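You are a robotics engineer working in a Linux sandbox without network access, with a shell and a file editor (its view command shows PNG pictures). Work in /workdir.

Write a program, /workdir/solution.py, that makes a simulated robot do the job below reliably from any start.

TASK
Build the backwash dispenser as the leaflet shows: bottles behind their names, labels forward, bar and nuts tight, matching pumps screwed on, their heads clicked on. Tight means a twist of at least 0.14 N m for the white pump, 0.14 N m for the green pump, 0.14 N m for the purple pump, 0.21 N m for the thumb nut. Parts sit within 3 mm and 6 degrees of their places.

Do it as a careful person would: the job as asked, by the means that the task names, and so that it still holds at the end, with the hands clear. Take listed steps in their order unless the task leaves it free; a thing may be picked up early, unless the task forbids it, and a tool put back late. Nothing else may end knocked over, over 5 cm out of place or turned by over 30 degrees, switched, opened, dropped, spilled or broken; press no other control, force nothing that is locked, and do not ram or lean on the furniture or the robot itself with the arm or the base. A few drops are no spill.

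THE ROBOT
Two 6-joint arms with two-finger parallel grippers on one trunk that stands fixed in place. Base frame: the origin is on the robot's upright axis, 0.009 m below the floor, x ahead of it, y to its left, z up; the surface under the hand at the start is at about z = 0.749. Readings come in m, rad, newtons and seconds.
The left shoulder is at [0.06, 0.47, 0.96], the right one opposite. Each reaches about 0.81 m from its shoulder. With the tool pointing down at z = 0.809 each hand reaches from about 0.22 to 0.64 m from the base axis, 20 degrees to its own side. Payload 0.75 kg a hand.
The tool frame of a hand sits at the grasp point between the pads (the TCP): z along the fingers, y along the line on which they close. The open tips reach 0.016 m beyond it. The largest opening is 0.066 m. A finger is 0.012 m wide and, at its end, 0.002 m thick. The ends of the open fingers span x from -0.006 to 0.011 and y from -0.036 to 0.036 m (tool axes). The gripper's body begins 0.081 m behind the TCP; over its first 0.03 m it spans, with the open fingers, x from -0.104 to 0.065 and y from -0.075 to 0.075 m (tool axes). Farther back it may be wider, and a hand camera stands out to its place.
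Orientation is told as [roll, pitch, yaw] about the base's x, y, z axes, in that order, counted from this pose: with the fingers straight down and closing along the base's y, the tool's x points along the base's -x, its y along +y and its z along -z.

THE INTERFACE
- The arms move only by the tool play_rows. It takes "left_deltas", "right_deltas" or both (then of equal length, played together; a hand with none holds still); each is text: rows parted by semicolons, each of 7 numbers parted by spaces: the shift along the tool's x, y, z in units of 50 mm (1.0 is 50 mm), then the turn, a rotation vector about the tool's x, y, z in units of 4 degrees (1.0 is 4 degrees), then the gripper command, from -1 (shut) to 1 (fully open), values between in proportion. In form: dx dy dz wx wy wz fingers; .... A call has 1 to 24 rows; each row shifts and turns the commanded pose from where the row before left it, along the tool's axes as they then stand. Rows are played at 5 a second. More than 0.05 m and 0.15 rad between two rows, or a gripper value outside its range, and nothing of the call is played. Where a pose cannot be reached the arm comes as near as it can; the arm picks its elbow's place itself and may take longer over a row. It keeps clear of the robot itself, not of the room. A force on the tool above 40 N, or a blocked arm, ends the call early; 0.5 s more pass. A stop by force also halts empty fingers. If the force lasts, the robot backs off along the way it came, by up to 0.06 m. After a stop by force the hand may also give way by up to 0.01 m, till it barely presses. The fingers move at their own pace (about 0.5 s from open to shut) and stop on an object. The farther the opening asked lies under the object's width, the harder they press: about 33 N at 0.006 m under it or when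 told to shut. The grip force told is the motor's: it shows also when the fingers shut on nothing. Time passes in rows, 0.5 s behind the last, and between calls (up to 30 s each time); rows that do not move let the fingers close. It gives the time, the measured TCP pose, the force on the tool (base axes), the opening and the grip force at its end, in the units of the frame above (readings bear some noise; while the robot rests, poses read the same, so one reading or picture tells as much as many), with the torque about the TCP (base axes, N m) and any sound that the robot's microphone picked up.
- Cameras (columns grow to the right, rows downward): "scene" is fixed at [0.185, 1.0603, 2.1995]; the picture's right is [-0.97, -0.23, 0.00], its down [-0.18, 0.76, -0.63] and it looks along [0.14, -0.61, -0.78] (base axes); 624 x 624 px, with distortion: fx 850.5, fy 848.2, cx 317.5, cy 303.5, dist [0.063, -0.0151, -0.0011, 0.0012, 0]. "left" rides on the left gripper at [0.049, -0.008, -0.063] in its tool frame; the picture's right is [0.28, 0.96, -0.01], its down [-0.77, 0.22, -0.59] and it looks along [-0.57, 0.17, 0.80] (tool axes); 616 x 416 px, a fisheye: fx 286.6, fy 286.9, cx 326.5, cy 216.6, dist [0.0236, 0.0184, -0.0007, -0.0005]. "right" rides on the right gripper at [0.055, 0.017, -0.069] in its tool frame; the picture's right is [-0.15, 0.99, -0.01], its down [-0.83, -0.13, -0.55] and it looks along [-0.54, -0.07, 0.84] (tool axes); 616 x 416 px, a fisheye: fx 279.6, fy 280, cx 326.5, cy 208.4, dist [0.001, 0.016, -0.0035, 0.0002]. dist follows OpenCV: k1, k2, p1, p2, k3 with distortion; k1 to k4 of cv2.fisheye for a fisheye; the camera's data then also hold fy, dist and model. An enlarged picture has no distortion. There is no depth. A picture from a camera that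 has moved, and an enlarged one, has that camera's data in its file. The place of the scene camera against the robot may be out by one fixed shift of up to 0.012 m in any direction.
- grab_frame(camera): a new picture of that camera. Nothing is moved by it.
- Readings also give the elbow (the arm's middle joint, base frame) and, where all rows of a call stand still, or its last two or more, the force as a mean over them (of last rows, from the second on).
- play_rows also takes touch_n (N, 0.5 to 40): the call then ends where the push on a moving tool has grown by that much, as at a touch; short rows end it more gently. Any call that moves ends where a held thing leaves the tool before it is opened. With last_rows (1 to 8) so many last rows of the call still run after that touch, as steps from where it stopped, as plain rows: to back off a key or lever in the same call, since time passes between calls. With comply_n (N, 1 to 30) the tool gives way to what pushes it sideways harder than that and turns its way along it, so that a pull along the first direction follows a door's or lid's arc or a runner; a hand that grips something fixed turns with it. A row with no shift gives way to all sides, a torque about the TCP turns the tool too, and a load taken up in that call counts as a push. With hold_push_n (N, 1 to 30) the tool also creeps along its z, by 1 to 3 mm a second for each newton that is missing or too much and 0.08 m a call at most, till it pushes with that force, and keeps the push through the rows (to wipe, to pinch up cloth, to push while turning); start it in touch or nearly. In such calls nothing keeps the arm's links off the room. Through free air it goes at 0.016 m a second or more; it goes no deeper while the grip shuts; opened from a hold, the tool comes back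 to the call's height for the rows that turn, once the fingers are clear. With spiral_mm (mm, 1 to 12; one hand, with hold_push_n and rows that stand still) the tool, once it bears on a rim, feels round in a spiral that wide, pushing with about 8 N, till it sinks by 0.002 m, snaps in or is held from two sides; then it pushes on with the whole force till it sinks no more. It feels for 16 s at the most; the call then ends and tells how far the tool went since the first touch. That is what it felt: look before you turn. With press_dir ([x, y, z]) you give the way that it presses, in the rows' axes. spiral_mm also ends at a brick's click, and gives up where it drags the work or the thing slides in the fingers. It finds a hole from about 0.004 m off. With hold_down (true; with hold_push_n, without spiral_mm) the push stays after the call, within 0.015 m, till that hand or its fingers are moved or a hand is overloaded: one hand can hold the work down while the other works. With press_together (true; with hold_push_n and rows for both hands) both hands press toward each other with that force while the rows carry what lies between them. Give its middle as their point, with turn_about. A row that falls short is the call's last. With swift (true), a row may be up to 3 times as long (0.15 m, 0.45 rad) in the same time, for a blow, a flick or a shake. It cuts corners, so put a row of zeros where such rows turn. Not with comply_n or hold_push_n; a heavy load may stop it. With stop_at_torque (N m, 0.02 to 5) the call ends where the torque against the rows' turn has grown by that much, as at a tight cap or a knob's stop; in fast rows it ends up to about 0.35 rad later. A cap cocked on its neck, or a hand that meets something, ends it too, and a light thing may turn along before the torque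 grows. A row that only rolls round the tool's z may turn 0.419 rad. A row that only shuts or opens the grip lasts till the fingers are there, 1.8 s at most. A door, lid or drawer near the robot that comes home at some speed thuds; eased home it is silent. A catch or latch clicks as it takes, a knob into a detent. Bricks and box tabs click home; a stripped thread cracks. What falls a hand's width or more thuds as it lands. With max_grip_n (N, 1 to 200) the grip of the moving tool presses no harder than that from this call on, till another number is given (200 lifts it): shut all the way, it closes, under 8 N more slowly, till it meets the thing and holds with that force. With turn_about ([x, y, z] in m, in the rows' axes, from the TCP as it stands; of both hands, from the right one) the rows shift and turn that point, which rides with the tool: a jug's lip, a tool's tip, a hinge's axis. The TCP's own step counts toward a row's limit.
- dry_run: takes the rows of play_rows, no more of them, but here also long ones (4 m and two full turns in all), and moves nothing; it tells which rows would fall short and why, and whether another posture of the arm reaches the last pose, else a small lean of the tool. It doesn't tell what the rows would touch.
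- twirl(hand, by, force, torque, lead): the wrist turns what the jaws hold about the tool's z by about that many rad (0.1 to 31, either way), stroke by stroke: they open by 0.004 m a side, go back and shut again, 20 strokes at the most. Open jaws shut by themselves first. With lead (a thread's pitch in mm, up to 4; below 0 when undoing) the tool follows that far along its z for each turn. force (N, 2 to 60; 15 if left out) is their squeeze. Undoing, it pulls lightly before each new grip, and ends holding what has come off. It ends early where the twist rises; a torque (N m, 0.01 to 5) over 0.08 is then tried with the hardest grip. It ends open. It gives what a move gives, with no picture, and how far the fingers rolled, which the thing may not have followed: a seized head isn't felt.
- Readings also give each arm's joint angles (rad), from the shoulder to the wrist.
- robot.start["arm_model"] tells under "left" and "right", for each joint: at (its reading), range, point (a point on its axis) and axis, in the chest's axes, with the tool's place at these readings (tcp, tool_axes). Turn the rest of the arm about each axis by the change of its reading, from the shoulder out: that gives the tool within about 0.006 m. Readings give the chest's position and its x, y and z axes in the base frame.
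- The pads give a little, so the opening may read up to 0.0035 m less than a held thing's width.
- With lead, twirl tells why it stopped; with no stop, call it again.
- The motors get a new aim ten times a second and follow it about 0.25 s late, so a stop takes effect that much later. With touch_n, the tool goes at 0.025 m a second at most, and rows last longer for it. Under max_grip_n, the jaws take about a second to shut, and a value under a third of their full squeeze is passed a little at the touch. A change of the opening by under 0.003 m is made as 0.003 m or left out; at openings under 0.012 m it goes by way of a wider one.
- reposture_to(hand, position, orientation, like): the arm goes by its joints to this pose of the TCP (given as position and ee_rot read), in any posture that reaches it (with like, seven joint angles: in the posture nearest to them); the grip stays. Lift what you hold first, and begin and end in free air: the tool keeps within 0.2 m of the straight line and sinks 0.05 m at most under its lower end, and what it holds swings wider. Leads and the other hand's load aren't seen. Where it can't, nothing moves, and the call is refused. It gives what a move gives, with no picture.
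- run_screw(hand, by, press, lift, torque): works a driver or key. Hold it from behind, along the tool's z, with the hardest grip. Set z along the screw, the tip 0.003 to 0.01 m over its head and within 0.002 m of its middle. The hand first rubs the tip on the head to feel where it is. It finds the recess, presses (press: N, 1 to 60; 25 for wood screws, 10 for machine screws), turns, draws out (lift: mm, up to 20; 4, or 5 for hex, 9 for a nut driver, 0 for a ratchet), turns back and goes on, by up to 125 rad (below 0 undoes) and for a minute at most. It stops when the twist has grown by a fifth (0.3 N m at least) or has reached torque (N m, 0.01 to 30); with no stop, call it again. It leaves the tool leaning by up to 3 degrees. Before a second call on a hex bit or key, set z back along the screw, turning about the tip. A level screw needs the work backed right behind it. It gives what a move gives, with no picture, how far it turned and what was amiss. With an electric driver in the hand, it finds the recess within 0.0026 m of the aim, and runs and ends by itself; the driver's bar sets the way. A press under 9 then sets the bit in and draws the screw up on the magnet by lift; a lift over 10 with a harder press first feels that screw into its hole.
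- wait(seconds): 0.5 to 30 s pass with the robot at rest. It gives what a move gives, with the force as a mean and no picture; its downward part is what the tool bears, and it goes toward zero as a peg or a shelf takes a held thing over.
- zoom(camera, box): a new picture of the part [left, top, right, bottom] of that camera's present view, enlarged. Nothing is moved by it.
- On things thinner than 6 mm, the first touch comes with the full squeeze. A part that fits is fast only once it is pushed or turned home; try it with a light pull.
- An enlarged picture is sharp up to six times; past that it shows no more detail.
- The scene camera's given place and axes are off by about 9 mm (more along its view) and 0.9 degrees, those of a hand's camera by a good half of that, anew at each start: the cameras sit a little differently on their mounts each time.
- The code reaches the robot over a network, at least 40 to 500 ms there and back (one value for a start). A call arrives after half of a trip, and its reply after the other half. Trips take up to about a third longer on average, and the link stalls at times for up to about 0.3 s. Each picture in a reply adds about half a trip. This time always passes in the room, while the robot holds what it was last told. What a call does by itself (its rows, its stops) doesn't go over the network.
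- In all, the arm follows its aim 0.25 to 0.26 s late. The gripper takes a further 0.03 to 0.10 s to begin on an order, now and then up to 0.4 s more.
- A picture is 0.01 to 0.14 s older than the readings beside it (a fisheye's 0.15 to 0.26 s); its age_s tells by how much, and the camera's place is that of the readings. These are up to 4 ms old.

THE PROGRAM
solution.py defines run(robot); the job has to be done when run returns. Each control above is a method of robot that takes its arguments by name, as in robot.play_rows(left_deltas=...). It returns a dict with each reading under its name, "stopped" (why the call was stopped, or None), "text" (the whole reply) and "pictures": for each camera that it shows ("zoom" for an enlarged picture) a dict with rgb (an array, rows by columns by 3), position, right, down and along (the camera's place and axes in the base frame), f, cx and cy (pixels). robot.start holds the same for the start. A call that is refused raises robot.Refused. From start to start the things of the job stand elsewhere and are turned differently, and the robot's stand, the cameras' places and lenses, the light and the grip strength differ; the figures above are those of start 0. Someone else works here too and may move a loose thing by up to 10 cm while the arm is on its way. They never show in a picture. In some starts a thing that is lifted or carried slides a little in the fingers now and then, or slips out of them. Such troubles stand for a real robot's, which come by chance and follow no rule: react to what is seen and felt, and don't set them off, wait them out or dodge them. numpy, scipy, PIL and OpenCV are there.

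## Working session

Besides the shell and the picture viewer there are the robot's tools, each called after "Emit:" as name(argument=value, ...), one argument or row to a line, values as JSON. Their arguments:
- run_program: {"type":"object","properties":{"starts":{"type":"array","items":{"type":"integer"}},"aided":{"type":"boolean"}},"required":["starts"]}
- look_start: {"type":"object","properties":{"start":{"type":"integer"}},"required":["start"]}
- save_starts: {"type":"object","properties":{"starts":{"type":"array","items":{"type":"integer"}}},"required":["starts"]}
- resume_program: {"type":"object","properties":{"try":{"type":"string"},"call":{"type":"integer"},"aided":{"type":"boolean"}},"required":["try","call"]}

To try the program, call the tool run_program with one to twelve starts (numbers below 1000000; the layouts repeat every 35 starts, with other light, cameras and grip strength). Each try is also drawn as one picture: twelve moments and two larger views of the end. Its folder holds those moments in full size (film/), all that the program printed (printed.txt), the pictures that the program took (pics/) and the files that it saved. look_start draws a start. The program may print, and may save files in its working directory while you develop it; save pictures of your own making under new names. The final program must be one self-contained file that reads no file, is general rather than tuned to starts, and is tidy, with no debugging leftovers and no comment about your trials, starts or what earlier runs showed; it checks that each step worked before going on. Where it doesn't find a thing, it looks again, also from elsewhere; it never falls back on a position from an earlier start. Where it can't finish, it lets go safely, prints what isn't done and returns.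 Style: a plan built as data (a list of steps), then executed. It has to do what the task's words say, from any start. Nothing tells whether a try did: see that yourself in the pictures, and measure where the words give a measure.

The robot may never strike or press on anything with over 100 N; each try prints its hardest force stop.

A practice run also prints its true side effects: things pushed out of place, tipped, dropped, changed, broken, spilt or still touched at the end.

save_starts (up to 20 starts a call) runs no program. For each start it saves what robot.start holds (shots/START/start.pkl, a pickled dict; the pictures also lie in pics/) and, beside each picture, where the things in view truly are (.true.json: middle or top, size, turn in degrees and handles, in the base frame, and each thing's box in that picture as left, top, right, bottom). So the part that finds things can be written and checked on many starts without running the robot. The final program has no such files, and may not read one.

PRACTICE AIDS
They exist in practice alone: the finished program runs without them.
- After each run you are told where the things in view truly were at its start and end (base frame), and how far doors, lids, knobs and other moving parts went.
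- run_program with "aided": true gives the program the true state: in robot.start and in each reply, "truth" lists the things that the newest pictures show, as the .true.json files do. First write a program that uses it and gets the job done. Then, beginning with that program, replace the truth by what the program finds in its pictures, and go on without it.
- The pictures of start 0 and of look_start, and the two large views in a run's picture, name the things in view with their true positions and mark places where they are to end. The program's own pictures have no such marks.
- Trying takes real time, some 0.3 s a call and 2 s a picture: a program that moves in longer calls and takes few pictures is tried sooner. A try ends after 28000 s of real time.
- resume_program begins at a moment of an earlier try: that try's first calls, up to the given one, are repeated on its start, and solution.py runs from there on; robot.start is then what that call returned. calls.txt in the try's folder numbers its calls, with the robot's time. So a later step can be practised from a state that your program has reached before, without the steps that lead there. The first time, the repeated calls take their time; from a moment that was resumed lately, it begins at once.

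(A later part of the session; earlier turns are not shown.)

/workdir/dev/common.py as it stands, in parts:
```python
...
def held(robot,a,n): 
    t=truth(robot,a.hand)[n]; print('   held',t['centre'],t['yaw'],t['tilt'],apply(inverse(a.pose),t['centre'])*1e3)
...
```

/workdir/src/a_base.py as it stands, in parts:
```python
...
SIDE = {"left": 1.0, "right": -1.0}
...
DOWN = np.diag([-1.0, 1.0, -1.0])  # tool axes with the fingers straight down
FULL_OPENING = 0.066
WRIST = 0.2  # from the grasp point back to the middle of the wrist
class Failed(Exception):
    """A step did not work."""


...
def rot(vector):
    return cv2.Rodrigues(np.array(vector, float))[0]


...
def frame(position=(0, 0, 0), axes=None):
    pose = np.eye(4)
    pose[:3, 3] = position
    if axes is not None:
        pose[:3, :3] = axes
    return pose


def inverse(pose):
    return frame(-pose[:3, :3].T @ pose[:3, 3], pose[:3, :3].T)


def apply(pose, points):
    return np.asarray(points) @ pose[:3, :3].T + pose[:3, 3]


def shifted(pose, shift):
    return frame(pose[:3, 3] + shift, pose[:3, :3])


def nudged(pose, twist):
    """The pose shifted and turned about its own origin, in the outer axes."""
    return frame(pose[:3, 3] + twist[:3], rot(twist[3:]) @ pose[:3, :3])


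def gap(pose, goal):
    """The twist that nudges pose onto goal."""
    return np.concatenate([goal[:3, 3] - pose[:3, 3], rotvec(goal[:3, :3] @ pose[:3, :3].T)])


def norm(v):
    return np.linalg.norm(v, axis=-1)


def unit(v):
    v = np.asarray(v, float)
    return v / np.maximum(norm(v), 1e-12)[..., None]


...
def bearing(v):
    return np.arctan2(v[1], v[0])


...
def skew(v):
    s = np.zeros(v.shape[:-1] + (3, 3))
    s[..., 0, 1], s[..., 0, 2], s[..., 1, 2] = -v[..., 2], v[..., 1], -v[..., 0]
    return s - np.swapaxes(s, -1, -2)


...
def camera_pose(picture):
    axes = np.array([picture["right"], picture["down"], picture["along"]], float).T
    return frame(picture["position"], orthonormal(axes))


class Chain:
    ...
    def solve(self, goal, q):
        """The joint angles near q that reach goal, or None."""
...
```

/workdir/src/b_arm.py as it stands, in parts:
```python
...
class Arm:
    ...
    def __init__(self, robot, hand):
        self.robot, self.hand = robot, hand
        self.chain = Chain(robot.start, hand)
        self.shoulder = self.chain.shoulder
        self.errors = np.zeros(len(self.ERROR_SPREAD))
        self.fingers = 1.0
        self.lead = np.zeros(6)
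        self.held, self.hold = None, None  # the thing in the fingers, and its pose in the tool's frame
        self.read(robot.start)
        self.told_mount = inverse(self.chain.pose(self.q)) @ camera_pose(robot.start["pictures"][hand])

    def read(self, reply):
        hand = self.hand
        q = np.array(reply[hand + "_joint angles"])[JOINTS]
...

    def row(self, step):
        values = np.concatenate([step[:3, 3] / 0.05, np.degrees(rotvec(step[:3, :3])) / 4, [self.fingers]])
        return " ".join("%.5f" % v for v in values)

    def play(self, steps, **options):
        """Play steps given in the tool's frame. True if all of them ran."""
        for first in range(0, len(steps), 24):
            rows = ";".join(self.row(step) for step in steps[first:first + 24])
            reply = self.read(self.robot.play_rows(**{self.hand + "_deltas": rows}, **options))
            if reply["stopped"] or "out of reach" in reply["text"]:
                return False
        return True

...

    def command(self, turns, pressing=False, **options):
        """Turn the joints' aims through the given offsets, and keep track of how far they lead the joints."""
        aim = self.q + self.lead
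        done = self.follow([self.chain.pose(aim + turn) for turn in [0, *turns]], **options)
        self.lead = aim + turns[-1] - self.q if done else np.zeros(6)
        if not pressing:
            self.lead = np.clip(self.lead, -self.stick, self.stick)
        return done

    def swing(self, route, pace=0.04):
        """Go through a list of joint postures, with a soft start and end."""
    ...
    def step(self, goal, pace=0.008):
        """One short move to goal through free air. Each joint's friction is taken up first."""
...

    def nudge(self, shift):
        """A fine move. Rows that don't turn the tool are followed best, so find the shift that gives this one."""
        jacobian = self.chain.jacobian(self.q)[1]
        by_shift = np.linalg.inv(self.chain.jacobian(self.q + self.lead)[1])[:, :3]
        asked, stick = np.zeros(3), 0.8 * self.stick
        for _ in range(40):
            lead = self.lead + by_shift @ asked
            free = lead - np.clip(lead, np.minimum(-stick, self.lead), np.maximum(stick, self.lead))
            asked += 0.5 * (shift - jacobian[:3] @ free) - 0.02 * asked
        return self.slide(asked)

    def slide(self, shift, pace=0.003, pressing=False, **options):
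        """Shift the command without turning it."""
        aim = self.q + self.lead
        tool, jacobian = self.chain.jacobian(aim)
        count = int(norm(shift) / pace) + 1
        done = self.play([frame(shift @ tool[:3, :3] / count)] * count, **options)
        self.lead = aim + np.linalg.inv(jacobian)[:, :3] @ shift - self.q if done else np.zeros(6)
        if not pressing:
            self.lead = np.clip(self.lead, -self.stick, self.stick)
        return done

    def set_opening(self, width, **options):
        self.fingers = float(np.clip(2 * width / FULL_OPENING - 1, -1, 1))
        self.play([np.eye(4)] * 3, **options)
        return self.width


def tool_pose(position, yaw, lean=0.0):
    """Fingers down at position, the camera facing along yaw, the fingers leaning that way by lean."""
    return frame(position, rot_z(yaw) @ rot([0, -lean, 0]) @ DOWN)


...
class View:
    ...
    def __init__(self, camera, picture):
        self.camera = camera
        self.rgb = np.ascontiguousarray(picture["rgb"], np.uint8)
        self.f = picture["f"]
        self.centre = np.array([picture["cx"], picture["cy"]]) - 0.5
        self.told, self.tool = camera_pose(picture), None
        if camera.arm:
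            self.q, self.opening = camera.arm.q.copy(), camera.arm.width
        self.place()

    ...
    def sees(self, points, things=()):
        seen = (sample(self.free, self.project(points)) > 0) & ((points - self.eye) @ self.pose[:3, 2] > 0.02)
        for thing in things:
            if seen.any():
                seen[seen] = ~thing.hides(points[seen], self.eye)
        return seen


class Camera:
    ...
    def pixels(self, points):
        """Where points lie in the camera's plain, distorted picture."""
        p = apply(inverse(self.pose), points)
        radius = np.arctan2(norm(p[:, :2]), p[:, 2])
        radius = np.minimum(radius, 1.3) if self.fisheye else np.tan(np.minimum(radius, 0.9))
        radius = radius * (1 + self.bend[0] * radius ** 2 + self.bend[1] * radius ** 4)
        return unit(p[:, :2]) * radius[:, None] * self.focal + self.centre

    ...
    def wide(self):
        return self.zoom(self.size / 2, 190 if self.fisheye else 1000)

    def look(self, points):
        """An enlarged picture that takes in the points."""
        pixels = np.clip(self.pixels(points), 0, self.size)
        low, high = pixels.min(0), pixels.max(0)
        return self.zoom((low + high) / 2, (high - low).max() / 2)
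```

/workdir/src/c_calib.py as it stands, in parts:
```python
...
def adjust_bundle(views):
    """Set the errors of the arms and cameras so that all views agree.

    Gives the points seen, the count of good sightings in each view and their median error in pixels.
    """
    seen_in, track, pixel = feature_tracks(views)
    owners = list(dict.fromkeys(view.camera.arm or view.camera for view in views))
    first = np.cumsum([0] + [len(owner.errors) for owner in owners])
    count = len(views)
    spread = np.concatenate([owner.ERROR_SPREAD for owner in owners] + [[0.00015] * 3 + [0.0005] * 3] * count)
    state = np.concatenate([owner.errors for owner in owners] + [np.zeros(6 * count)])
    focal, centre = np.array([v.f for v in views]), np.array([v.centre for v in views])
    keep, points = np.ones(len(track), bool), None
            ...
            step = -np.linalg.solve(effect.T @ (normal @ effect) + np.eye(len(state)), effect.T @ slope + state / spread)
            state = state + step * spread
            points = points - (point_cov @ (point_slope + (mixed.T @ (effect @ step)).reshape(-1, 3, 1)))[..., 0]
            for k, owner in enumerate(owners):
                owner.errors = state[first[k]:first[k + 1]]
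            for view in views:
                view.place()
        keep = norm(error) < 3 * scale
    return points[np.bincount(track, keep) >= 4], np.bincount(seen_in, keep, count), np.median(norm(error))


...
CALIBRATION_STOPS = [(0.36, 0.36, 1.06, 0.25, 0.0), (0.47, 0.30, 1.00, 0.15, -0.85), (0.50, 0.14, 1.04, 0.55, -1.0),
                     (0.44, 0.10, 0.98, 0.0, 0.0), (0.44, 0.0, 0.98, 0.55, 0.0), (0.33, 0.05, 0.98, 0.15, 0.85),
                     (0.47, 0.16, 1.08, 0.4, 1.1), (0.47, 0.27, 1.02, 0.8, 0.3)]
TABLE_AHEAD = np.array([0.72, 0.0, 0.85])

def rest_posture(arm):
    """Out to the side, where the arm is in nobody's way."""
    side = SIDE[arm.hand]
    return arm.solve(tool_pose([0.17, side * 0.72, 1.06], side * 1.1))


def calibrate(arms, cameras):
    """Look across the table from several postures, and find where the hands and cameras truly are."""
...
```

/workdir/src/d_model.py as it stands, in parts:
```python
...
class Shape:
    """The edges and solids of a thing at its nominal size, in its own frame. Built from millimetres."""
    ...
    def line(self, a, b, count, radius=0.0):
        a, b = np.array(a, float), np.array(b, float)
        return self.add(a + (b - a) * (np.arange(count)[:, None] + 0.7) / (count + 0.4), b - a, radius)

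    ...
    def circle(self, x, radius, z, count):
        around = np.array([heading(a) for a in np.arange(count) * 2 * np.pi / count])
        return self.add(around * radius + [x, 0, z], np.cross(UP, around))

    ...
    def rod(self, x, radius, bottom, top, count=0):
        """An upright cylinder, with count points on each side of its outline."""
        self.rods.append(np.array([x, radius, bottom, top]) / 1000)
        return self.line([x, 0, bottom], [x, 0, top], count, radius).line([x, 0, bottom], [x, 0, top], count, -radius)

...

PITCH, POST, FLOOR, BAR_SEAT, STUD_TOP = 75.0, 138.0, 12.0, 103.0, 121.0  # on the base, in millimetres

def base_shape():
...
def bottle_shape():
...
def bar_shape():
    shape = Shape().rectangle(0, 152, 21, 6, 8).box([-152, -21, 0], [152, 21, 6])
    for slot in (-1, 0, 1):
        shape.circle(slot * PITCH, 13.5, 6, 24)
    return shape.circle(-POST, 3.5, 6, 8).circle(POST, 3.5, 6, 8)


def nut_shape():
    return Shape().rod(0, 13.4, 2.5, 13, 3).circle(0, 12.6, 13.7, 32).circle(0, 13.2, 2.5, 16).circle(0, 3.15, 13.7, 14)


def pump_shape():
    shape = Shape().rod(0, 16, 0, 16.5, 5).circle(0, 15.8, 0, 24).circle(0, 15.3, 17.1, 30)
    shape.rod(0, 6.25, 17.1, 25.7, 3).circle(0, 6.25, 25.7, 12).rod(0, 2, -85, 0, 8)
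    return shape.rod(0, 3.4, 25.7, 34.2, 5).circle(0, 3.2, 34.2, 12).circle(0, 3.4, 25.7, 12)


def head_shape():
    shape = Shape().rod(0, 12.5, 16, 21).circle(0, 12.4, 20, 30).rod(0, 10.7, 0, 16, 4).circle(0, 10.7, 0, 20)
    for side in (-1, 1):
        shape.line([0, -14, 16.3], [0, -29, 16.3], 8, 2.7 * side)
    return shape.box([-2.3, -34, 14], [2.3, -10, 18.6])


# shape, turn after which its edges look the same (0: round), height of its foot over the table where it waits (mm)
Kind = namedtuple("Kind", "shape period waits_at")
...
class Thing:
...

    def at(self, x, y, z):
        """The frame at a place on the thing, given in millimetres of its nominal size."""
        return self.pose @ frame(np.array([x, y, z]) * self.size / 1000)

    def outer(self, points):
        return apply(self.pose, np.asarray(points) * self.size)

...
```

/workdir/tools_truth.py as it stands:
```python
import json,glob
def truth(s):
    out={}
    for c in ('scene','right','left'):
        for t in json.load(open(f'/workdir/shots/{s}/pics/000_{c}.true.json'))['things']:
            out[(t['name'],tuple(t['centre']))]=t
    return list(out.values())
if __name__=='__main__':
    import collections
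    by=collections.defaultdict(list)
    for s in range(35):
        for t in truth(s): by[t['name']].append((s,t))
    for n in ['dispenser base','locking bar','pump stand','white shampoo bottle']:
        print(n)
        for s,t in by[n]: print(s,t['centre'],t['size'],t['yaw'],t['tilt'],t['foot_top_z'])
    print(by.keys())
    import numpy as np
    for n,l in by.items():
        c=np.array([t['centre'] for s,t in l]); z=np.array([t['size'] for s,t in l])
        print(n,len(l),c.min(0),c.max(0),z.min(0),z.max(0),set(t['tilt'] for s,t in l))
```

View /workdir/start0/pics/000_scene.png

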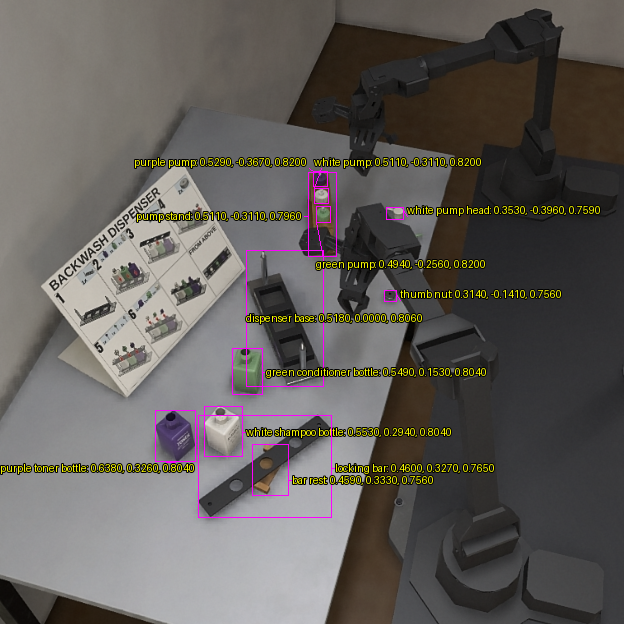

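```bash
cd /workdir; for r in 017 018 020 021; do echo "== $r"; ls runs/${r}_start7 | tr '\n' ' '; echo; tail -n 22 runs/${r}_start7/printed.txt | cut -c1-170; done
```

```text
== 017
calls.txt film film.png pics printed.txt solution.py 

more 0.024 t346 [ 420.9 -111.8  864.3] F [4.5 4.5 1.1] M [-12.   8.  16.] w25.7 g 30.9 None 
   held [0.419, -0.113, 0.855] -89.0 0 [-0.5 -2.2  9.3]

more 0.020 t347 [ 420.9 -111.6  864.3] F [5.  5.8 1.1] M [-20.  12.  18.] w25.7 g 30.7 None 
   held [0.419, -0.113, 0.855] -89.0 0 [-0.7 -2.2  9.3]

more 0.031 t349 [ 420.9 -111.6  864.2] F [4.  3.9 1.3] M [-19.   1.  20.] w25.7 g 31.1 None 
   held [0.419, -0.113, 0.855] -89.0 0 [-0.7 -2.1  9.3]

more 0.024 t350 [ 420.9 -111.6  864.3] F [5.2 6.  2.5] M [-12.  12.  21.] w25.7 g 31.0 None 
   held [0.419, -0.113, 0.855] -89.0 0 [-0.9 -2.1  9.3]

more 0.031 t352 [ 420.7 -111.5  864.2] F [4.8 4.6 1.7] M [-17.  14.  28.] w25.7 g 30.6 None 
   held [0.419, -0.113, 0.855] -90.0 0 [-1.1 -2.   9.3]

more 0.030 t354 [ 420.7 -111.4  864.3] F [4.8 5.  1.2] M [-14.  14.  31.] w25.7 g 30.9 None 
   held [0.419, -0.113, 0.855] -90.0 0 [-1.2 -1.9  9.3]

more 0.033 t355 [ 420.7 -111.2  864.3] F [3.3 3.5 0.4] M [-9. 19. 34.] w25.7 g 31.2 None 
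   held [0.419, -0.113, 0.855] -90.0 0 [-1.4 -1.9  9.3]

== 018
calls.txt film film.png geo.pkl pics printed.txt solution.py 
   held [0.471, -0.26, 0.856] -100.0 1 [-1.3  1.6 42.6]
   held [0.473, -0.258, 0.923] -100.0 0 [-1.4  1.5 43.1]
   funnel 1.3/1.0/8 1.8/-10.2/17 0.4/-9.8/20 0.3/-0.7/9 1.1/1.5/7 1.6/2.5/11 2.0/4.8/14 0.7/7.5/14
   held [0.419, -0.048, 0.853] -38.0 0 [-2.2  0.2 43.5]
press t451 [421.1 -48.  895.1] F [6.5 6.7 3.1] M [-17.  11.  -1.] w31.6 g 31.1 None 
press t452 [421.4 -47.6 894.8] F [5.5 6.9 3. ] M [-17.   7.  -4.] w31.6 g 30.5 None 
press t453 [421.5 -47.6 892.4] F [2.5 4.  2.1] M [-17.  12.   2.] w31.6 g 31.0 None 
press t454 [421.6 -47.6 889.8] F [3.5 4.5 3.5] M [-19.  10.   0.] w31.6 g 31.2 None 
press t455 [421.7 -47.5 888.4] F [0.6 0.7 2.3] M [-19.   9.  -1.] w31.6 g 31.2 None 
turn 4.79 t459 [420.8 -48.1 885.8] F [-0.3 -0.4  0.4] M [-1.  9.  3.] w31.6 g 31.0 None 
   held [0.419, -0.047, 0.842] 48.0 1 [ 0.  -2.3 43.8]
turn 4.79 t473 [421.2 -47.8 877.5] F [-10.5 -13.4   0.5] M [ 19. -25.   6.] w31.2 g 30.7 None 
   held [0.419, -0.048, 0.836] 133.0 0 [-0.2 -2.  41.5]
turn 4.79 t484 [421.2 -48.  875.4] F [-1.1 -1.5 -0.7] M [-9.  2.  6.] w30.8 g 30.1 None 
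   held [0.419, -0.047, 0.834] -142.0 1 [ 1.  -2.1 41.4]
turn 4.77 t496 [421.6 -48.3 874. ] F [-5.3 -8.5  0. ] M [ 13. -20.  23.] w30.8 g 31.0 None 
   held [0.419, -0.047, 0.831] -55.0 1 [ 1.3 -2.4 43. ]
turn 0.15 t511 [420.7 -48.3 872.8] F [ 8.3 10.   4.1] M [-23.  12. -25.] w30.8 g 31.5 stopped in row 3 (right hand): the torque grew by the amount asked; the commanded po
   held [0.419, -0.048, 0.83] -57.0 0 [-1.8 -0.  42.8]
0.04 0.05/-58 0.12/-60 0.29/-61 0.26/-64 0.32/-66 0.27/-68 0.53/-69 0.53/-69 0.53/-69 0.54/-69 0.47/-69 0.42/-69 0.21/-69 0.19/-69 0.20/-69 0.39/-69 0.38/-69 0.36/-69 0.2
-0.04 -0.07/-69 -0.11/-67 -0.16/-66 -0.26/-66 0.01/-66stopped in row 1 (right hand): the held thing left the tool; the commanded pose is now the measured one -0.06/-66 -0
0.06 0.03/-67 0.02/-67 0.03/-67 0.01/-67 -0.01/-67 0.08/-67 0.04/-67 0.03/-67 0.00/-67 0.03/-67 -0.01/-67 0.01/-67 0.02/-67 0.07/-67
== 020
calls.txt film film.png geo.pkl pics printed.txt solution.py 
 t621 [422.  -48.6 922.5] F [-1.4 -1.4 -2.1] M [-19.  10.  -4.] w23.8 g 30.6 None 
press t623 [423.3 -46.9 921.9] F [ 9.8 11.6  3. ] M [-19.   7.  -2.] w23.8 g 30.6 None 
press t624 [423.8 -46.7 920.6] F [ 9.6 11.4  2.8] M [-18.  12.  -1.] w23.8 g 31.1 None 
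press t625 [423.2 -47.5 915. ] F [ 8.8 11.8  1.9] M [-19.   7.  -2.] w23.8 g 31.2 None 
press t626 [423.5 -46.9 914.6] F [10.2 12.9  6. ] M [-20.  15.  -3.] w23.8 g 31.0 None 
   held [0.411, -0.047, 0.902] -90.0 1 [12.6 -0.1 12.5]
spiral t632 [430.7 -47.3 905.1] F [7.6 7.5 9.4] M [14. -2. -2.] w23.0 g 28.0 stopped in row 3 (right hand): it sank and bears again, or is held from two sides; the comman
the right tool went since the first touch: [0.0065, -0.0009, -0.0095] | stopped in row 3 (right hand): it sank and bears again, or is held from two sides; the commanded p
   held [0.416, -0.047, 0.903] -89.0 37 [14.8  0.1  1.5]
press t634 [431.2 -46.6 905. ] F [7.6 8.7 8.6] M [-17.  21.   0.] w23.0 g 28.5 None 

press t636 [431.6 -45.9 904.7] F [ 9.9 10.3 11.4] M [-14.  22.   1.] w23.0 g 27.8 None 

press t637 [432.2 -45.8 904.7] F [ 9.   9.4 13. ] M [-20.  25.   6.] w22.6 g 27.9 None 

press t639 [432.5 -46.2 904.5] F [ 8.4  9.2 14.8] M [-16.  21.   1.] w22.6 g 28.2 None 

press t641 [433.4 -45.7 904.4] F [ 7.6  7.8 16.8] M [-20.  19.   0.] w22.6 g 27.4 None 

press t642 [433.8 -45.9 903.5] F [ 7.2  7.2 18.4] M [-17.  24.   5.] w22.6 g 27.3 None 

   held [0.419, -0.046, 0.904] -89.0 38 [14.7 -0.2 -1.4]
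== 021
calls.txt film film.png geo.pkl pics printed.txt solution.py 
   funnel 4.2/0.5/12 4.1/-1.2/14 3.3/-1.6/11 0.7/-0.3/3 0.7/-0.3/2 0.9/0.0/3 0.2/0.2/2
   funnel 4.9/-1.5/8 3.5/-1.1/13 1.1/-0.5/4 1.0/-0.3/4 1.0/0.1/4 0.3/-0.1/2 0.4/-0.2/2
   funnel 2.3/0.4/11 1.2/-0.2/8 0.8/-0.2/5 1.2/-0.4/5 0.6/-0.4/5 2.1/-0.4/7 1.8/-0.5/6
grip t655 [ 258.5 -299.5  756.3] F [-0.5 -0.2  6.4] M [ 6. -2.  2.] w22.6 g 31.6 None 
   held [0.238, -0.306, 0.788] -72.0 2 [14.1  0.8  9.9]
   funnel 2.7/-2.7/13 1.6/0.1/6 0.3/-5.5/11 0.3/-3.7/11 0.2/-5.4/11 1.7/-9.4/13 1.8/-4.9/11
 t690 [422.3 -48.4 911.2] F [-0.1 -1.2 -5.3] M [20. -7.  3.] w21.8 g 30.7 None 
[ 0.2 -1.6  1.9] 2 [-0.1 -1.2 -5.3] 
[ 1.2 -0.6  3.9] 2 [-1.3 -3.1 -5.4] 
[0.2 0.4 3.9] 2 [ 4.8  6.6 -1.1] 
[1.2 1.4 3.9] 2 [10.9 12.   1.2] 
[ 0.2  0.4 -1.1] 2 [13.2 16.9  1. ] 
[ 0.2  0.4 -2.1] 2 [13.9 15.4  2. ] 
[ 0.2  0.4 -2.1] 2 [12.7 14.7  3.8] 
[ 0.2  0.4 -3.1] 2 [12.  14.8  3. ] 
[ 0.2  0.4 -3.1] 2 [12.4 13.7  4.4] 
[ 0.2  0.4 -4.1] 2 [12.5 13.9  4. ] 
[ 0.2  0.4 -4.1] 3 [11.  13.3  6.1] 
[ 0.2  0.4 -4.1] 3 [11.6 12.4  7.5] 
[ 0.2  0.4 -5.1] 3 [10.8 13.1  7.4] 
[ 0.2  0.4 -5.1] 3 [10.5 11.2  9.8] 
   held [0.408, -0.047, 0.898] -93.0 4 [15.1 -0.3 48.5]
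```

```bash
cd /workdir; for r in 010 022 024 025; do echo "== $r"; tail -n 24 runs/${r}_start7/printed.txt | cut -c1-170; done; du -sh runs; df -h /workdir | tail -1
```

```text
== 010
(-0.02, 0) t80 [505.  -99.7 824.7] F [6.6 5.1 0.4] M [  0. -11.   6.] w0.0 g 24.2 None 
   T dispenser base [0.463, -0.007, 0.798] -75.0 0 [0.736, 0.86]
(-0.02, 0) t82 [ 482.1 -103.3  811.9] F [11.3  9.1 -3.4] M [-13.  16.  -4.] w0.0 g 23.7 None 
   T dispenser base [0.463, -0.007, 0.798] -75.0 0 [0.736, 0.86]
(-0.02, 0) t84 [ 462.8 -104.3  812.6] F [ 9.5  8.  -3.8] M [-17.  16.  -2.] w0.0 g 24.3 None 
   T dispenser base [0.463, -0.007, 0.798] -75.0 0 [0.736, 0.86]
(-0.02, 0) t86 [ 442.4 -106.   813.1] F [ 9.1  7.4 -3.5] M [-12.  17.   1.] w0.0 g 24.4 None 
   T dispenser base [0.463, -0.007, 0.798] -75.0 0 [0.736, 0.86]
(-0.02, 0) t88 [ 422.4 -106.6  813.3] F [ 8.   8.1 -3.7] M [-15.  18.  -1.] w0.0 g 24.7 None 
   T dispenser base [0.463, -0.007, 0.798] -75.0 0 [0.736, 0.86]
(-0.02, 0) t90 [ 403.4 -108.   813.2] F [ 6.8  8.6 -3.6] M [-17.  14.  -3.] w0.0 g 23.3 None 
   T dispenser base [0.463, -0.007, 0.798] -75.0 0 [0.736, 0.86]
(-0.02, 0) t92 [ 383.5 -108.9  813.6] F [ 7.4  7.5 -3.6] M [-15.  14.  -3.] w0.0 g 24.2 None 
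   T dispenser base [0.463, -0.007, 0.798] -75.0 0 [0.736, 0.86]
(-0.02, 0) t94 [ 363.9 -110.1  813.6] F [ 6.2  7.9 -3.8] M [-10.   9.  -1.] w0.0 g 24.3 None 
   T dispenser base [0.463, -0.007, 0.798] -75.0 0 [0.736, 0.86]
(0, -0.02) t96 [ 364.  -129.2  815.5] F [ 5.8  7.7 -4.5] M [-19.  14.   3.] w0.0 g 23.9 None 
   T dispenser base [0.463, -0.007, 0.798] -75.0 0 [0.736, 0.86]
(0, -0.02) t98 [ 365.1 -148.6  816.8] F [ 5.9  6.7 -3.5] M [-22.  10.   2.] w0.0 g 24.2 None 
   T dispenser base [0.463, -0.007, 0.798] -75.0 0 [0.736, 0.86]
(0, -0.02) t100 [ 365.8 -167.7  817.9] F [ 6.   6.6 -3.9] M [-20.  14.   1.] w0.0 g 24.3 None 
   T dispenser base [0.463, -0.007, 0.798] -75.0 0 [0.736, 0.86]
 t102 [ 365.6 -168.3  817.8] F [ 4.2  5.  -4.4] M [ 11. -15.   3.] w65.9 g 0.1 None 
   T dispenser base [0.463, -0.007, 0.798] -75.0 0 [0.736, 0.86]
== 022
   funnel 1.2/1.6/5 2.6/3.4/10 0.6/-4.8/8 0.5/-0.8/7
[0.409, -0.046, 0.899] -95.0 0 [ 0.4  0.1 -0.9 -1.5  2.7  0. ] [3.2 2.8 5.2] 
[0.409, -0.046, 0.898] -95.0 0 [ 0.7  0.6 -1.9  4.7 -2.3 -0.2] [ 8.7 11.3 14.2] 
[0.409, -0.046, 0.897] -95.0 1 [ 0.8  0.5 -2.1 10.2 -7.7 -0.5] [ 8.1 10.4 17.2] 
[0.41, -0.045, 0.897] -95.0 1 [  1.    0.3  -2.7  15.8 -13.4  -0.3] [ 8.2  8.8 18.1] 
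[0.41, -0.045, 0.896] -95.0 2 [  0.9   0.4  -3.1  20.3 -17.    0.1] [ 6.1  7.6 21.7] 
[0.41, -0.046, 0.894] -95.0 2 [  0.7  -0.1  -5.1  24.8 -20.6  -0.3] [ 4.2  4.6 18.5] 
[0.409, -0.046, 0.893] -95.0 2 [  0.6  -0.1  -6.7  30.4 -25.5  -0.5] [ 5.4  6.8 25.5] 
[0.41, -0.045, 0.893] -95.0 2 [  0.9   0.3  -6.5  35.  -29.1  -0.5] [ 5.7  7.8 28.5] 
[0.41, -0.045, 0.893] -95.0 2 [  1.    0.6  -6.5  41.9 -34.5  -2.1] [ 4.3  6.7 31.8] 
   held [0.409, -0.046, 0.893] -95.0 2 [12.9 -1.6 80.2]
   funnel 1.0/-19.9/38 0.7/-0.9/4 0.6/2.8/12 1.1/3.3/11 0.4/5.0/10 0.9/6.6/16 1.1/7.9/12
0.1 -98.0 -68.0
0.13 -100.0 -68.0
0.1 -103.0 -68.0
0.06 -106.0 -69.0
[-12.1 -14.3  -5.8] 0.9153228043287251 [0.408, -0.045, 0.894] 
[-12.1 -15.3 -10.5] 0.9155117451520817 [0.408, -0.045, 0.894] 
[-12.1 -16.5 -16.4] 0.9155478507140259 [0.408, -0.045, 0.894] 
[-1.5 -1.9 -1.3] 0.9246589366385598 [0.408, -0.045, 0.893] stopped in row 2 (right hand): the held thing left the tool; the commanded pose is now the measured one
[ -9.6 -11.5  -4.8] 0.9288724054281517 [0.408, -0.045, 0.893] 
[-10.8 -12.1  -3.7] 0.9362454668232556 [0.408, -0.045, 0.893] 
== 024
0.1 [0.2 0.4 0.2 0.5 0.7 0.5] [ 0.1 -0.4  0.5  0.  -0.5  0.6  0.2  0.3 -0.2 -0.7  0.3 -0.2]
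0.25 [0.2 0.4 0.4 0.3 0.4 0.3] [ 0.2  0.5  0.3  0.3 -0.2  0.4 -0.1 -0.6 -0.6  0.3 -0.2 -0.4]
0.5 [0.2 0.3 0.4 0.3 0.6 0.2] [-0.1 -0.2 -0.2 -0.2  0.  -0.4  0.6  0.1 -0.4  0.4 -0.1  0.5]
0.5 [0.4 0.4 2.2 3.9 0.6 0.5] [-0.3 -0.1  0.2  0.2 -0.2 -0.8  0.3 -0.2 -0.1  0.6  0.5 -0.2]
t: 215.2
left_position: [0.2879, 0.0347, 1.0602]
left_ee_rot: [0.014, 0.009, 0.0]
left_contact_force: [0.9, -2.0, 2.0]
left_wrist_torque: [0.08, 0.11, -0.05]
left_gripper_width: 0.0659
left_grasp_force: 0.1
left_joint angles: [1.087, 0.531, 0.0, 0.799, 0.002, 1.827, 1.087]
left_elbow: [0.1541, 0.2901, 1.189]
right_position: [0.4508, -0.6168, 0.9863]
right_ee_rot: [0.028, 0.026, 0.004]
right_contact_force: [12.1, -3.8, 1.6]
right_wrist_torque: [0.06, 0.25, 0.05]
right_gripper_width: 0.0659
right_grasp_force: 0.1
right_joint angles: [-0.367, 0.239, 0.0, 1.504, 0.016, 1.433, -0.374]
right_elbow: [0.1801, -0.5159, 1.2368]
right joints allow a turn about the tool's z of: [3.316, -2.618]
chest position: [-0.0001, 0.0001, 0.9602]
chest axes: [[1.0, 0.0, 0.0], [0.0, 1.0, 0.0], [0.0, 0.0, 1.0]]
== 025
y 4
   x -0.2 -0.2 -0.1 -0.0 -0.2 -0.3 -0.3 -0.3
   y 2.0 5.3 9.2 13.7 17.7 21.6 25.8 30.1
   z -0.9 -0.7 -0.5 -0.4 -1.0 -1.5 -1.5 -2.1
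   pitch -1 -1 -1 -1 -3 -3 -3 -4
   sh -0 -0 0 0 -0 1 1 1
   el -2 -3 -2 -2 -4 -7 -8 -11
   wr 1 1 1 1 1 3 3 4
roll
   x -0.2 -0.5 -0.6 -0.8 -0.9 -1.0 -1.1 -1.1
   y 0.1 0.3 0.3 0.4 0.4 0.1 0.2 0.2
   z -3.3 -4.3 -4.2 -4.3 -4.3 -3.0 -2.9 -2.9
   pitch -1 -3 -3 -4 -5 -4 -5 -5
   sh 0 -0 -0 -0 -0 0 0 0
   el -11 -14 -14 -14 -14 -10 -10 -10
   wr 10 11 11 10 10 6 5 5
pitch
   x -0.0 1.8 1.8 1.8 1.2 1.2 1.2 1.3
   y 0.0 -0.2 -0.2 -0.2 0.4 0.4 0.4 0.0
   z -0.0 -0.6 -0.9 -0.9 -6.2 -6.2 -6.2 -5.6
   pitch -0 9 9 9 6 6 6 16
   sh -0 -0 -0 -0 1 1 1 10
   el -0 -2 -2 -2 -22 -22 -22 -37
   wr -0 11 12 12 28 28 28 43
922M	runs
/dev/vda        252G  2.5G   79G   4% /
```

```bash
cd /workdir; for r in 011 012 015 016 022; do echo "== $r"; sed -n '/^def run(robot)/,$p' runs/${r}_start7/solution.py | cut -c1-230; done; grep -v '^$' runs/017_start7/printed.txt | grep -v held | head -14 | cut -c1-130; tail -n 8 runs/012_start7/printed.txt | cut -c1-150
```

```text
== 011
def run(robot):
    arms,cams=setup(robot); a=arms['right']
    for yaw,lean,moves in((.2,.5,[(.09,0),(-.1,0)]),(np.pi/2,.5,[(.09,0),(-.1,0)]),(np.pi/2,.5,[(0,-.05),(0,.06)]),(.8,.7,[(.09,0),(-.1,0),(0,-.05),(0,.06)]),(0,.0,[(.07,0),(-.08,0),(0,-.05),(0,.06)])):
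        b=truth(robot)['dispenser base']; s=b['size'][0]/.31; B=tpose(b)
        p=apply(B,np.array([.138,0,.078])*s); G=tool_pose(p,yaw,lean)@frame([-.003,0,.012])
        U=shifted(G,UP*.08); goto(a,U); a.settle(U,.002,.004); a.line(G,pace=.015); a.settle(G,.002,.004); a.set_opening(0); rep(a,'grip %.1f %.1f'%(yaw,lean))
        for d in moves:
            ok=a.line(shifted(a.pose,[*d,0]),pace=.008,rest=1); rep(a,str(d)); b=truth(robot)['dispenser base']; print('    post',apply(tpose(b),np.array([.138,0,.078])*s)*1e3-apply(a.pose,[.003,0,-.012])*1e3,b['yaw'],b['tilt'],'f
            if not ok: break
        a.set_opening(.066); rep(a,'open'); a.line(shifted(a.pose,UP*.08))
== 012
def run(robot):
    arms,cams=setup(robot); a=arms['left']; T=truth(robot); b=T['dispenser base']; s=b['size'][0]/.31; B=tpose(b)
    for n,k in(('green conditioner bottle',0),('purple toner bottle',1),('white shampoo bottle',-1)):
        A=tpose(truth(robot)[n]); g,P=best_grip(a,A,[B@frame(np.array([.075*k,0,.009])*s)],.108*s)
        pick(a,A@g); held(robot,a,n); keep(n,cams['left'].wide())
        G=P@g; goto(a,shifted(G,UP*.05),1.01); print(a.settle(shifted(G,UP*.03))); rep(a,'over'); held(robot,a,n); print('goal',G[:3,3]*1e3); keep(n,cams['left'].wide())
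        a.line(shifted(G,UP*.012),pace=.004); rep(a,'half')
        a.line(shifted(G,-UP*.008),pace=.004); rep(a,'down'); a.set_opening(.045); rep(a,'open'); a.line(shifted(G,UP*.05)); show(robot,n)
    goto(a,tool_pose([.3,.5,1.0],0)); 
    n='locking bar'; A=tpose(truth(robot)[n])
    for dx in(-.1,0,.1):
        for yaw in(-.5,.5):
            c=apply(A,[dx,0,0]); q=a.solve(tool_pose(c+UP*.17,yaw,-.3))
            if q is not None: a.swing([q]); keep(n,cams['left'].look(c+.08*BALL))
    g,P=best_grip(a,A,[B@frame([0,0,.103*s],rot_z(y)) for y in(0,np.pi)],.003*s,(0,np.pi))
    pick(a,A@g,.066); held(robot,a,n); keep(n,cams['left'].wide())
    G=P@g; goto(a,shifted(G,UP*.05),.95); print(a.settle(shifted(G,UP*.026),turn=.005)); rep(a,'over'); held(robot,a,n); print('goal',G[:3,3]*1e3); keep(n,cams['left'].wide())
    a.line(shifted(G,UP*.012),pace=.004); rep(a,'half')
    a.line(shifted(G,-UP*.008),pace=.004); rep(a,'down'); a.set_opening(.06); rep(a,'open'); a.line(shifted(G,UP*.05)); show(robot,n);  keep(n,cams['left'].wide())
    a.swing([a.solve(tool_pose([.35,.2,1.03],-.5)),rest_posture(a)])
    pickle.dump(OUT,open('geo.pkl','wb'))
== 015
def run(robot):
    arms,cams=setup(robot); a=arms['right']
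    a.swing([a.solve(tool_pose([.33,-.1,.9],.5))]); q0=a.q.copy(); c=0
    for d in [0,0]+[3]*12+[0,0]+[-3]*14+[1]*3+[20,3,3,-20,-3,-3,0]:
        a.follow([a.chain.pose(q0+c*1e-3),a.chain.pose(q0+(c+d)*1e-3)]); c+=d
        J=a.chain.jacobian(a.q)[1]; tau=J.T@np.r_[a.force,a.reply['right_wrist_torque']]
        print('%3d'%c,np.round((a.q-q0)*1e3).astype(int),np.round(tau*10).astype(int))
== 016
def run(robot):
    arms,cams=setup(robot); a=arms['right']; T=truth(robot); b=T['dispenser base']; s=b['size'][0]/.31; B=tpose(b)
    off=np.array([.0005,-.001,0])
    def take(n,P,h,up=.04):
        A=shifted(tpose(truth(robot)[n]),off); y=a.outward(A[:3,3])+1.5
        G=tool_pose(A[:3,3]+UP*h,y)
        a.fingers=2*.046/.066-1; goto(a,shifted(G,UP*.05),1.0); funnel(a,G); a.set_opening(0); rep(a,'grip'); a.line(shifted(G,UP*up),pace=.01); held(robot,a,n); keep(n,cams['right'].look(a.pose[:3,3]+BALL*.035))
        return tool_pose(P+off+UP*h,a.outward(P)+2.2)
    def tw(**k):
        r=a.read(robot.twirl(hand='right',**k)); rep(a,'twirl'); print(txt(r))
    n='thumb nut'; G=take(n,apply(B,np.array([.138,0,.121])*s),.0185)
    goto(a,shifted(G,UP*.05),1.0); funnel(a,shifted(G,UP*.002)); rep(a); held(robot,a,n); keep(n,cams['right'].look(a.pose[:3,3]+BALL*.035))
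    for i in range(3): a.line(shifted(a.pose,-UP*.003),pace=.002); rep(a,'press')
    held(robot,a,n)
    for i in range(5):
        a.play([frame(axes=rot_z(.25))]*4); rep(a,'turn'); held(robot,a,n)
    keep(n,cams['right'].look(a.pose[:3,3]+BALL*.035))
    tw(by=6.3,lead=1.0,torque=.25); held(robot,a,n)
    tw(by=31,lead=1.0,torque=.25); held(robot,a,n);keep(n,cams['right'].look(a.pose[:3,3]+BALL*.035))
    pickle.dump(OUT,open('geo.pkl','wb'))
== 022
def run(robot):
    arms,cams=setup(robot); a=arms['right']; off=np.array([.0015,0,0]); n='purple pump head'
    G=tool_pose(np.array([.419,-.047,.909+.016])+off,0)@frame([-.003,0,0])
    a.set_opening(.008); funnel(a,G,(.012,.008,.004,0))
    for i in range(18):
        e=gap(a.pose,G); e[2]=-.008; e[3:]=0
        a.line(nudged(a.pose,e*.6),pace=.003); t=truth(robot,'right')[n]; print(t['centre'],t['yaw'],t['tilt'],gap(G,a.pose)*1e3,a.force,txt(a.reply))
        if a.force[2]>30: break
    a.line(shifted(a.pose,UP*.09)); a.set_opening(.046); held(robot,a,n); keep(n,cams['right'].wide())
    G=shifted(G,-UP*.018); funnel(a,G); a.set_opening(0)
    for i in range(4): a.play([frame(axes=rot_z(.05))]); print(a.reply['right_wrist_torque'][2],truth(robot,'right')[n]['yaw'],TR['purple pump']['yaw'])
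    for i in range(6): a.line(shifted(a.pose,UP*.006)); print(a.force,a.pose[2,3],truth(robot,'right')[n]['centre'],txt(a.reply))
q5 2.759136613677585 [0.175, -5.76]
turn 4.79 t247 [ 422.1 -113.3  868.6] F [-1.8 -2.5  2.1] M [-22.  19.   5.] w25.7 g 30.7 None 
q5 2.7645034757780103 
turn 4.79 t266 [ 422.3 -112.9  869.6] F [ 4.   3.6 -2.3] M [-7.  0.  9.] w25.7 g 31.4 None 
q5 2.778478479643638 
turn 4.78 t279 [ 422.6 -112.1  870.7] F [ 5.2  4.7 -1.6] M [-20.  17.   8.] w25.7 g 30.7 None 
q5 2.7802227197788505 
turn 4.79 t293 [ 421.1 -112.4  867.8] F [ 6.9  6.3 -1.2] M [-11.  19.   6.] w25.7 g 31.3 None 
q5 2.7998863453586638 
turn 4.79 t314 [ 421.3 -112.1  867.1] F [1.6 0.4 0.8] M [-12.  -1.   3.] w25.7 g 31.1 None 
q5 2.806745756962948 
turn 4.79 t331 [ 421.2 -112.7  865.4] F [-2.8 -2.8  0.8] M [-5. 13.  3.] w25.7 g 31.1 None 
q5 2.824243337216508 
turn 3.94 t343 [ 421.1 -112.1  864.3] F [ 0.6  1.9 -0.1] M [-14.   7. -35.] w25.7 g 30.7 stopped in row 16 (right hand): the torqu
False
over t172 [420.3  26.  874.8] F [ 14.4 -15.    3.5] M [ 39.   2. -15.] w42.1 g 30.6 None 
   held [0.418, 0.028, 0.869] -90.0 3 [ 2.  -2.3  5.8]
goal [420.   26.  852.4]
half t174 [420.5  25.9 874.7] F [10.4 -9.8  9.7] M [39.  8. -7.] w42.1 g 31.6 None 
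down t176 [422.5  25.  861.4] F [-10.5  15.3  10.5] M [-17.   1.   9.] w39.0 g 30.6 None 
open t178 [419.   24.9 849.8] F [-6.5  9.5  2.4] M [ 9. 10.  3.] w60.1 g 0.5 None 
   T locking bar [0.42, 0.029, 0.844] -90.0 0 [0.841, 0.847]
```

```bash
cd /workdir; python3 - <<'E'
import re
def sub(f,a,b,c=1):
    s=open(f).read(); assert a in s,(f,a); open(f,'w').write(s.replace(a,b,c))
sub('src/a_base.py','''    """A step did not work."""
''','''    """A step did not work, and there is nothing more to try."""


class Setback(Failed):
    """Something went wrong that a fresh look and another try may put right."""
''')
sub('src/a_base.py','''FULL_OPENING''','''STAR = np.vstack([np.eye(3), -np.eye(3)])
FULL_OPENING''')
f='src/b_arm.py'
sub(f,'''        self.held, self.hold = None, None  # the thing in the fingers, and its pose in the tool's frame
        self.read(robot.start)
        self.told_mount = inverse(self.chain.pose(self.q)) @ camera_pose(robot.start["pictures"][hand])
''','''        self.held, self.hold = None, None  # the thing in the fingers, and its pose in the tool's frame
        self.read(robot.start)
        self.camera = Camera(robot, hand, self)
        self.told_mount = inverse(self.chain.pose(self.q)) @ self.camera.told
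        self.rest = tool_pose([0.17, SIDE[hand] * 0.72, 1.06], SIDE[hand] * 1.1)  # out to the side, in nobody's way
''')
sub(f,'''    def row(self, step):''','''    def drawn_in(self, pose, stretch=0.58):
        """The pose, shifted toward the shoulder as far as it takes to keep the wrist within stretch of it."""
        wrist = pose[:3, 3] - WRIST * pose[:3, 2] - self.shoulder
        excess = norm(wrist[:2]) - np.sqrt(max(stretch ** 2 - wrist[2] ** 2, 0.04))
        return shifted(pose, -max(excess, 0) * unit(wrist * [1, 1, 0]))

    def row(self, step):''')
sub(f,'''            if reply["stopped"] or "out of reach" in reply["text"]:
''','''            if self.held and reply["stopped"]:
                self.read(self.robot.wait(seconds=1))
            if self.held and self.width < 0.012:
                thing, self.held = self.held, None
                raise Setback(f"the {thing} slipped out of the fingers")
            if reply["stopped"] or "out of reach" in reply["text"]:
''')
s=open(f).read(); a=s.index('    def nudge(self'); b=s.index('    def slide(self')
s=s[:a]+'''    def glide(self, goal):
        """A straight move to goal, in steps that each make up for the errors of the last."""
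        start = self.pose
        twist = gap(start, goal)
        count = int(norm(twist[:3]) / 0.03) + 1
        for k in range(count):
            if not any(self.step(nudged(start, twist * (k + 1) / count)) for _ in range(2)):
                raise Setback("the hand can't go on")

    def nudge(self, key, shift):
        """A fine shift of the key point, which is given in the tool's frame.

        Rows that don't turn the tool are followed best, so this finds the one that, after friction, gives the shift.
        """
        tool, jacobian = self.chain.jacobian(self.q)
        by_joints = jacobian[:3] - skew(tool[:3, :3] @ key) @ jacobian[3:]
        by_shift = np.linalg.inv(self.chain.jacobian(self.q + self.lead)[1])[:, :3]
        asked, stick = np.zeros(3), 0.8 * self.stick
        for _ in range(40):
            lead = self.lead + by_shift @ asked
            free = lead - np.clip(lead, np.minimum(-stick, self.lead), np.maximum(stick, self.lead))
            asked += 0.5 * (shift - by_joints @ free) - 0.02 * asked
        return self.slide(asked)

    def lower(self, key, target, mouth, play):
        """Bring the key point down on target, and give the height above it at which it arrives or is held up.

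        From the height mouth down, the way is narrow: there the key point has to be within play of the plumb line.
        """
        unmet, waits = 0.0, 0
        off = target - apply(self.pose, key)
        for _ in range(70):
            over = -off[2] - mouth
            if off[2] > -0.0005 or unmet > (0.012 if over > 0.005 else 0.006):
                break
            drop = np.clip(0.35 * over, 0.0015, 0.008) if over > -0.003 else min(0.003, 0.0005 - off[2])
            if 0 < over < 0.004 and norm(off[:2]) > play and waits < 6:
                drop, waits = 0.0002, waits + 1
            self.nudge(key, np.append(0.8 * off[:2], -drop))
            before, off = off, target - apply(self.pose, key)
            sunk = off[2] - before[2]
            unmet = max(unmet + drop - 2 * sunk, 0.0)
        return -off[2]

'''+s[b:]
s=s.replace('''    def command(self, turns, pressing=False, **options):''','''    def command(self, turns, **options):''')
s=s.replace('''        self.lead = aim + turns[-1] - self.q if done else np.zeros(6)
        if not pressing:
            self.lead = np.clip(self.lead, -self.stick, self.stick)
''','''        self.lead = done * np.clip(aim + turns[-1] - self.q, -self.stick, self.stick)
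''')
s=s.replace("pace=0.003, pressing=False, **options","pace=0.003, **options")
s=s.replace('''        self.lead = aim + np.linalg.inv(jacobian)[:, :3] @ shift - self.q if done else np.zeros(6)
        if not pressing:
            self.lead = np.clip(self.lead, -self.stick, self.stick)
''','''        self.lead = done * np.clip(aim + np.linalg.inv(jacobian)[:, :3] @ shift - self.q, -self.stick, self.stick)
''')
s=s.replace('''    def set_opening(self, width, **options):
        self.fingers = float(np.clip(2 * width / FULL_OPENING - 1, -1, 1))
        self.play([np.eye(4)] * 3, **options)
''','''    def set_opening(self, width):
        self.fingers = float(np.clip(2 * width / FULL_OPENING - 1, -1, 1))
        self.play([np.eye(4)] * 3)
''')
s=s.replace('''        self.told, self.tool = camera_pose(picture), None
        if camera.arm:
            self.q, self.opening = camera.arm.q.copy(), camera.arm.width
''','''        self.told, self.tool, self.carried = camera_pose(picture), None, []
        arm = camera.arm
        if arm:
            self.q, self.opening = arm.q.copy(), arm.width
            self.carried = [Thing(arm.held.kind, arm.pose @ arm.hold, arm.held.size)] if arm.held else []
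''')
s=s.replace('''        for thing in things:
            if seen.any():''','''        for thing in [*things, *self.carried]:
            if seen.any():''')
s+='''
    def look_at(self, thing, margin):
        return self.look((thing.outer(thing.shape.points[::3])[:, None] + margin * STAR).reshape(-1, 3))
'''
open(f,'w').write(s)

f='src/c_calib.py'; s=open(f).read(); a=s.index('def rest_posture')
s=s[:a]+'''def calibrate(arms, scene):
    """Look across the table from several postures, and find where the hands and cameras truly are.

    Gives the points seen and the views.
    """
    views = []
    arms[1].swing([arms[1].solve(arms[1].rest)])
    for arm in arms:
        side = SIDE[arm.hand]
        for ahead, aside, height, lean, roll in CALIBRATION_STOPS:
            place = np.array([ahead, side * aside, height])
            pose = tool_pose(place, bearing(TABLE_AHEAD - place), lean)
            posture = arm.solve(pose @ frame(axes=rot(np.array([-0.57, 0, 0.82]) * roll * side)))
            if posture is not None and arm.swing([posture]):
                views.append(arm.camera.wide())
        arm.swing([arm.solve(arm.rest)])
    views.append(scene.wide())
    points = adjust_bundle(views)
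    views.append(scene.look(points[norm(points - np.median(points, axis=0)) < 0.22]))
    return adjust_bundle(views), views
'''
s=s.replace('''    """Set the errors of the arms and cameras so that all views agree.

    Gives the points seen, the count of good sightings in each view and their median error in pixels.
    """''','''    """Set the errors of the arms and cameras so that all views agree. Gives the points seen."""''')
s=s.replace(", np.bincount(seen_in, keep, count), np.median(norm(error))","")
open(f,'w').write(s)

f='src/d_model.py'; s=open(f).read(); a=s.index('# shape, turn after')
s=s[:a]+'''def stud_shape():
    return Shape().rod(0, 2.7, 0, 12, 9).circle(0, 2.4, 12, 16)


# The shape; the turn after which its edges look the same (0: round); in millimetres, the height of its foot
# over the table where it waits, and over the foot of the thing that it is mounted on.
Kind = namedtuple("Kind", "shape period waits_at sits_at")
KINDS = {
    "base": Kind(base_shape(), np.pi, 0, None),
    "stud": Kind(stud_shape(), 0, None, 109),
    "bottle": Kind(bottle_shape(), np.pi / 2, 0, 12),
    "bar": Kind(bar_shape(), np.pi, 12, BAR_SEAT),
    "pump": Kind(pump_shape(), 0, 100, 105),
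    "head": Kind(head_shape(), 2 * np.pi, 0, 25.7),
    "nut": Kind(nut_shape(), 0, 0, 0),
}


class Thing:
    """A thing's frame has its origin at the foot and z up; the front is toward -y."""

    def __init__(self, kind, pose=None, size=1.0, shape=None, colour=None):
        self.kind, self.pose, self.size, self.colour = kind, pose, size, colour
        self.shape = shape or KINDS[kind].shape
        self.host, self.along, self.mounted = None, 0.0, False  # what it goes on, where along that, whether it is on

    def __str__(self):
        return f"{self.colour} {self.kind}" if self.colour else self.kind

    @property
    def place(self):
        return self.pose[:3, 3]

    @property
    def seat(self):
        return self.host.at(self.along, 0, KINDS[self.kind].sits_at)

'''+s[s.index('    def at(self'):]
s=s.replace("PITCH, POST, FLOOR, BAR_SEAT, STUD_TOP = 75.0, 138.0, 12.0, 103.0, 121.0","PITCH, POST, BAR_SEAT, STUD_TOP = 75.0, 138.0, 103.0, 121.0")
open(f,'w').write(s)
for f in ('e_fit','f_bench','g_plan'):
    f=f'src/{f}.py'; s=open(f).read(); s=re.sub(r'(thing|other|\[0\])\.pose\[:3, 3\]',r'\1.place',s); open(f,'w').write(s)
E
python3 - <<'E'
import sys; sys.path.insert(0,'/workdir')
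from tools_truth import truth
for n in (0,1,2,3,10):
    for t in truth(n):
        if t['name'] in('leaflet','dispenser base','bar rest','pump stand'): print(n,t['name'],t['centre'],t['size'],t['yaw'],t['foot_top_z'])
E
```

```text
0 dispenser base [0.518, 0.0, 0.806] [0.29, 0.079, 0.113] 124.0 [0.749, 0.863]
0 pump stand [0.511, -0.311, 0.796] [0.178, 0.056, 0.094] -73.0 [0.749, 0.843]
0 bar rest [0.459, 0.333, 0.756] [0.087, 0.052, 0.013] -104.0 [0.749, 0.762]
1 dispenser base [0.495, -0.051, 0.798] [0.31, 0.084, 0.121] 15.0 [0.738, 0.859]
1 bar rest [0.424, 0.215, 0.743] [0.084, 0.05, 0.011] -90.0 [0.738, 0.749]
1 pump stand [0.582, -0.284, 0.788] [0.19, 0.06, 0.1] -50.0 [0.738, 0.838]
2 dispenser base [0.565, -0.034, 0.808] [0.305, 0.083, 0.119] -97.0 [0.749, 0.868]
2 pump stand [0.63, -0.381, 0.798] [0.187, 0.059, 0.098] -126.0 [0.749, 0.847]
2 bar rest [0.382, 0.262, 0.755] [0.089, 0.053, 0.011] -95.0 [0.749, 0.76]
3 dispenser base [0.492, 0.024, 0.808] [0.306, 0.083, 0.119] 6.0 [0.748, 0.867]
3 bar rest [0.387, 0.246, 0.754] [0.082, 0.049, 0.012] -89.0 [0.748, 0.761]
3 pump stand [0.599, -0.309, 0.797] [0.187, 0.059, 0.099] -125.0 [0.748, 0.847]
10 dispenser base [0.47, -0.015, 0.793] [0.304, 0.082, 0.119] -81.0 [0.734, 0.853]
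10 bar rest [0.29, 0.149, 0.74] [0.089, 0.052, 0.012] -102.0 [0.734, 0.746]
10 pump stand [0.522, -0.352, 0.783] [0.187, 0.059, 0.098] -51.0 [0.734, 0.832]
10 leaflet [0.715, -0.054, 0.865] [0.414, 0.19, 0.262] -74.0 [0.734, 0.995]
```

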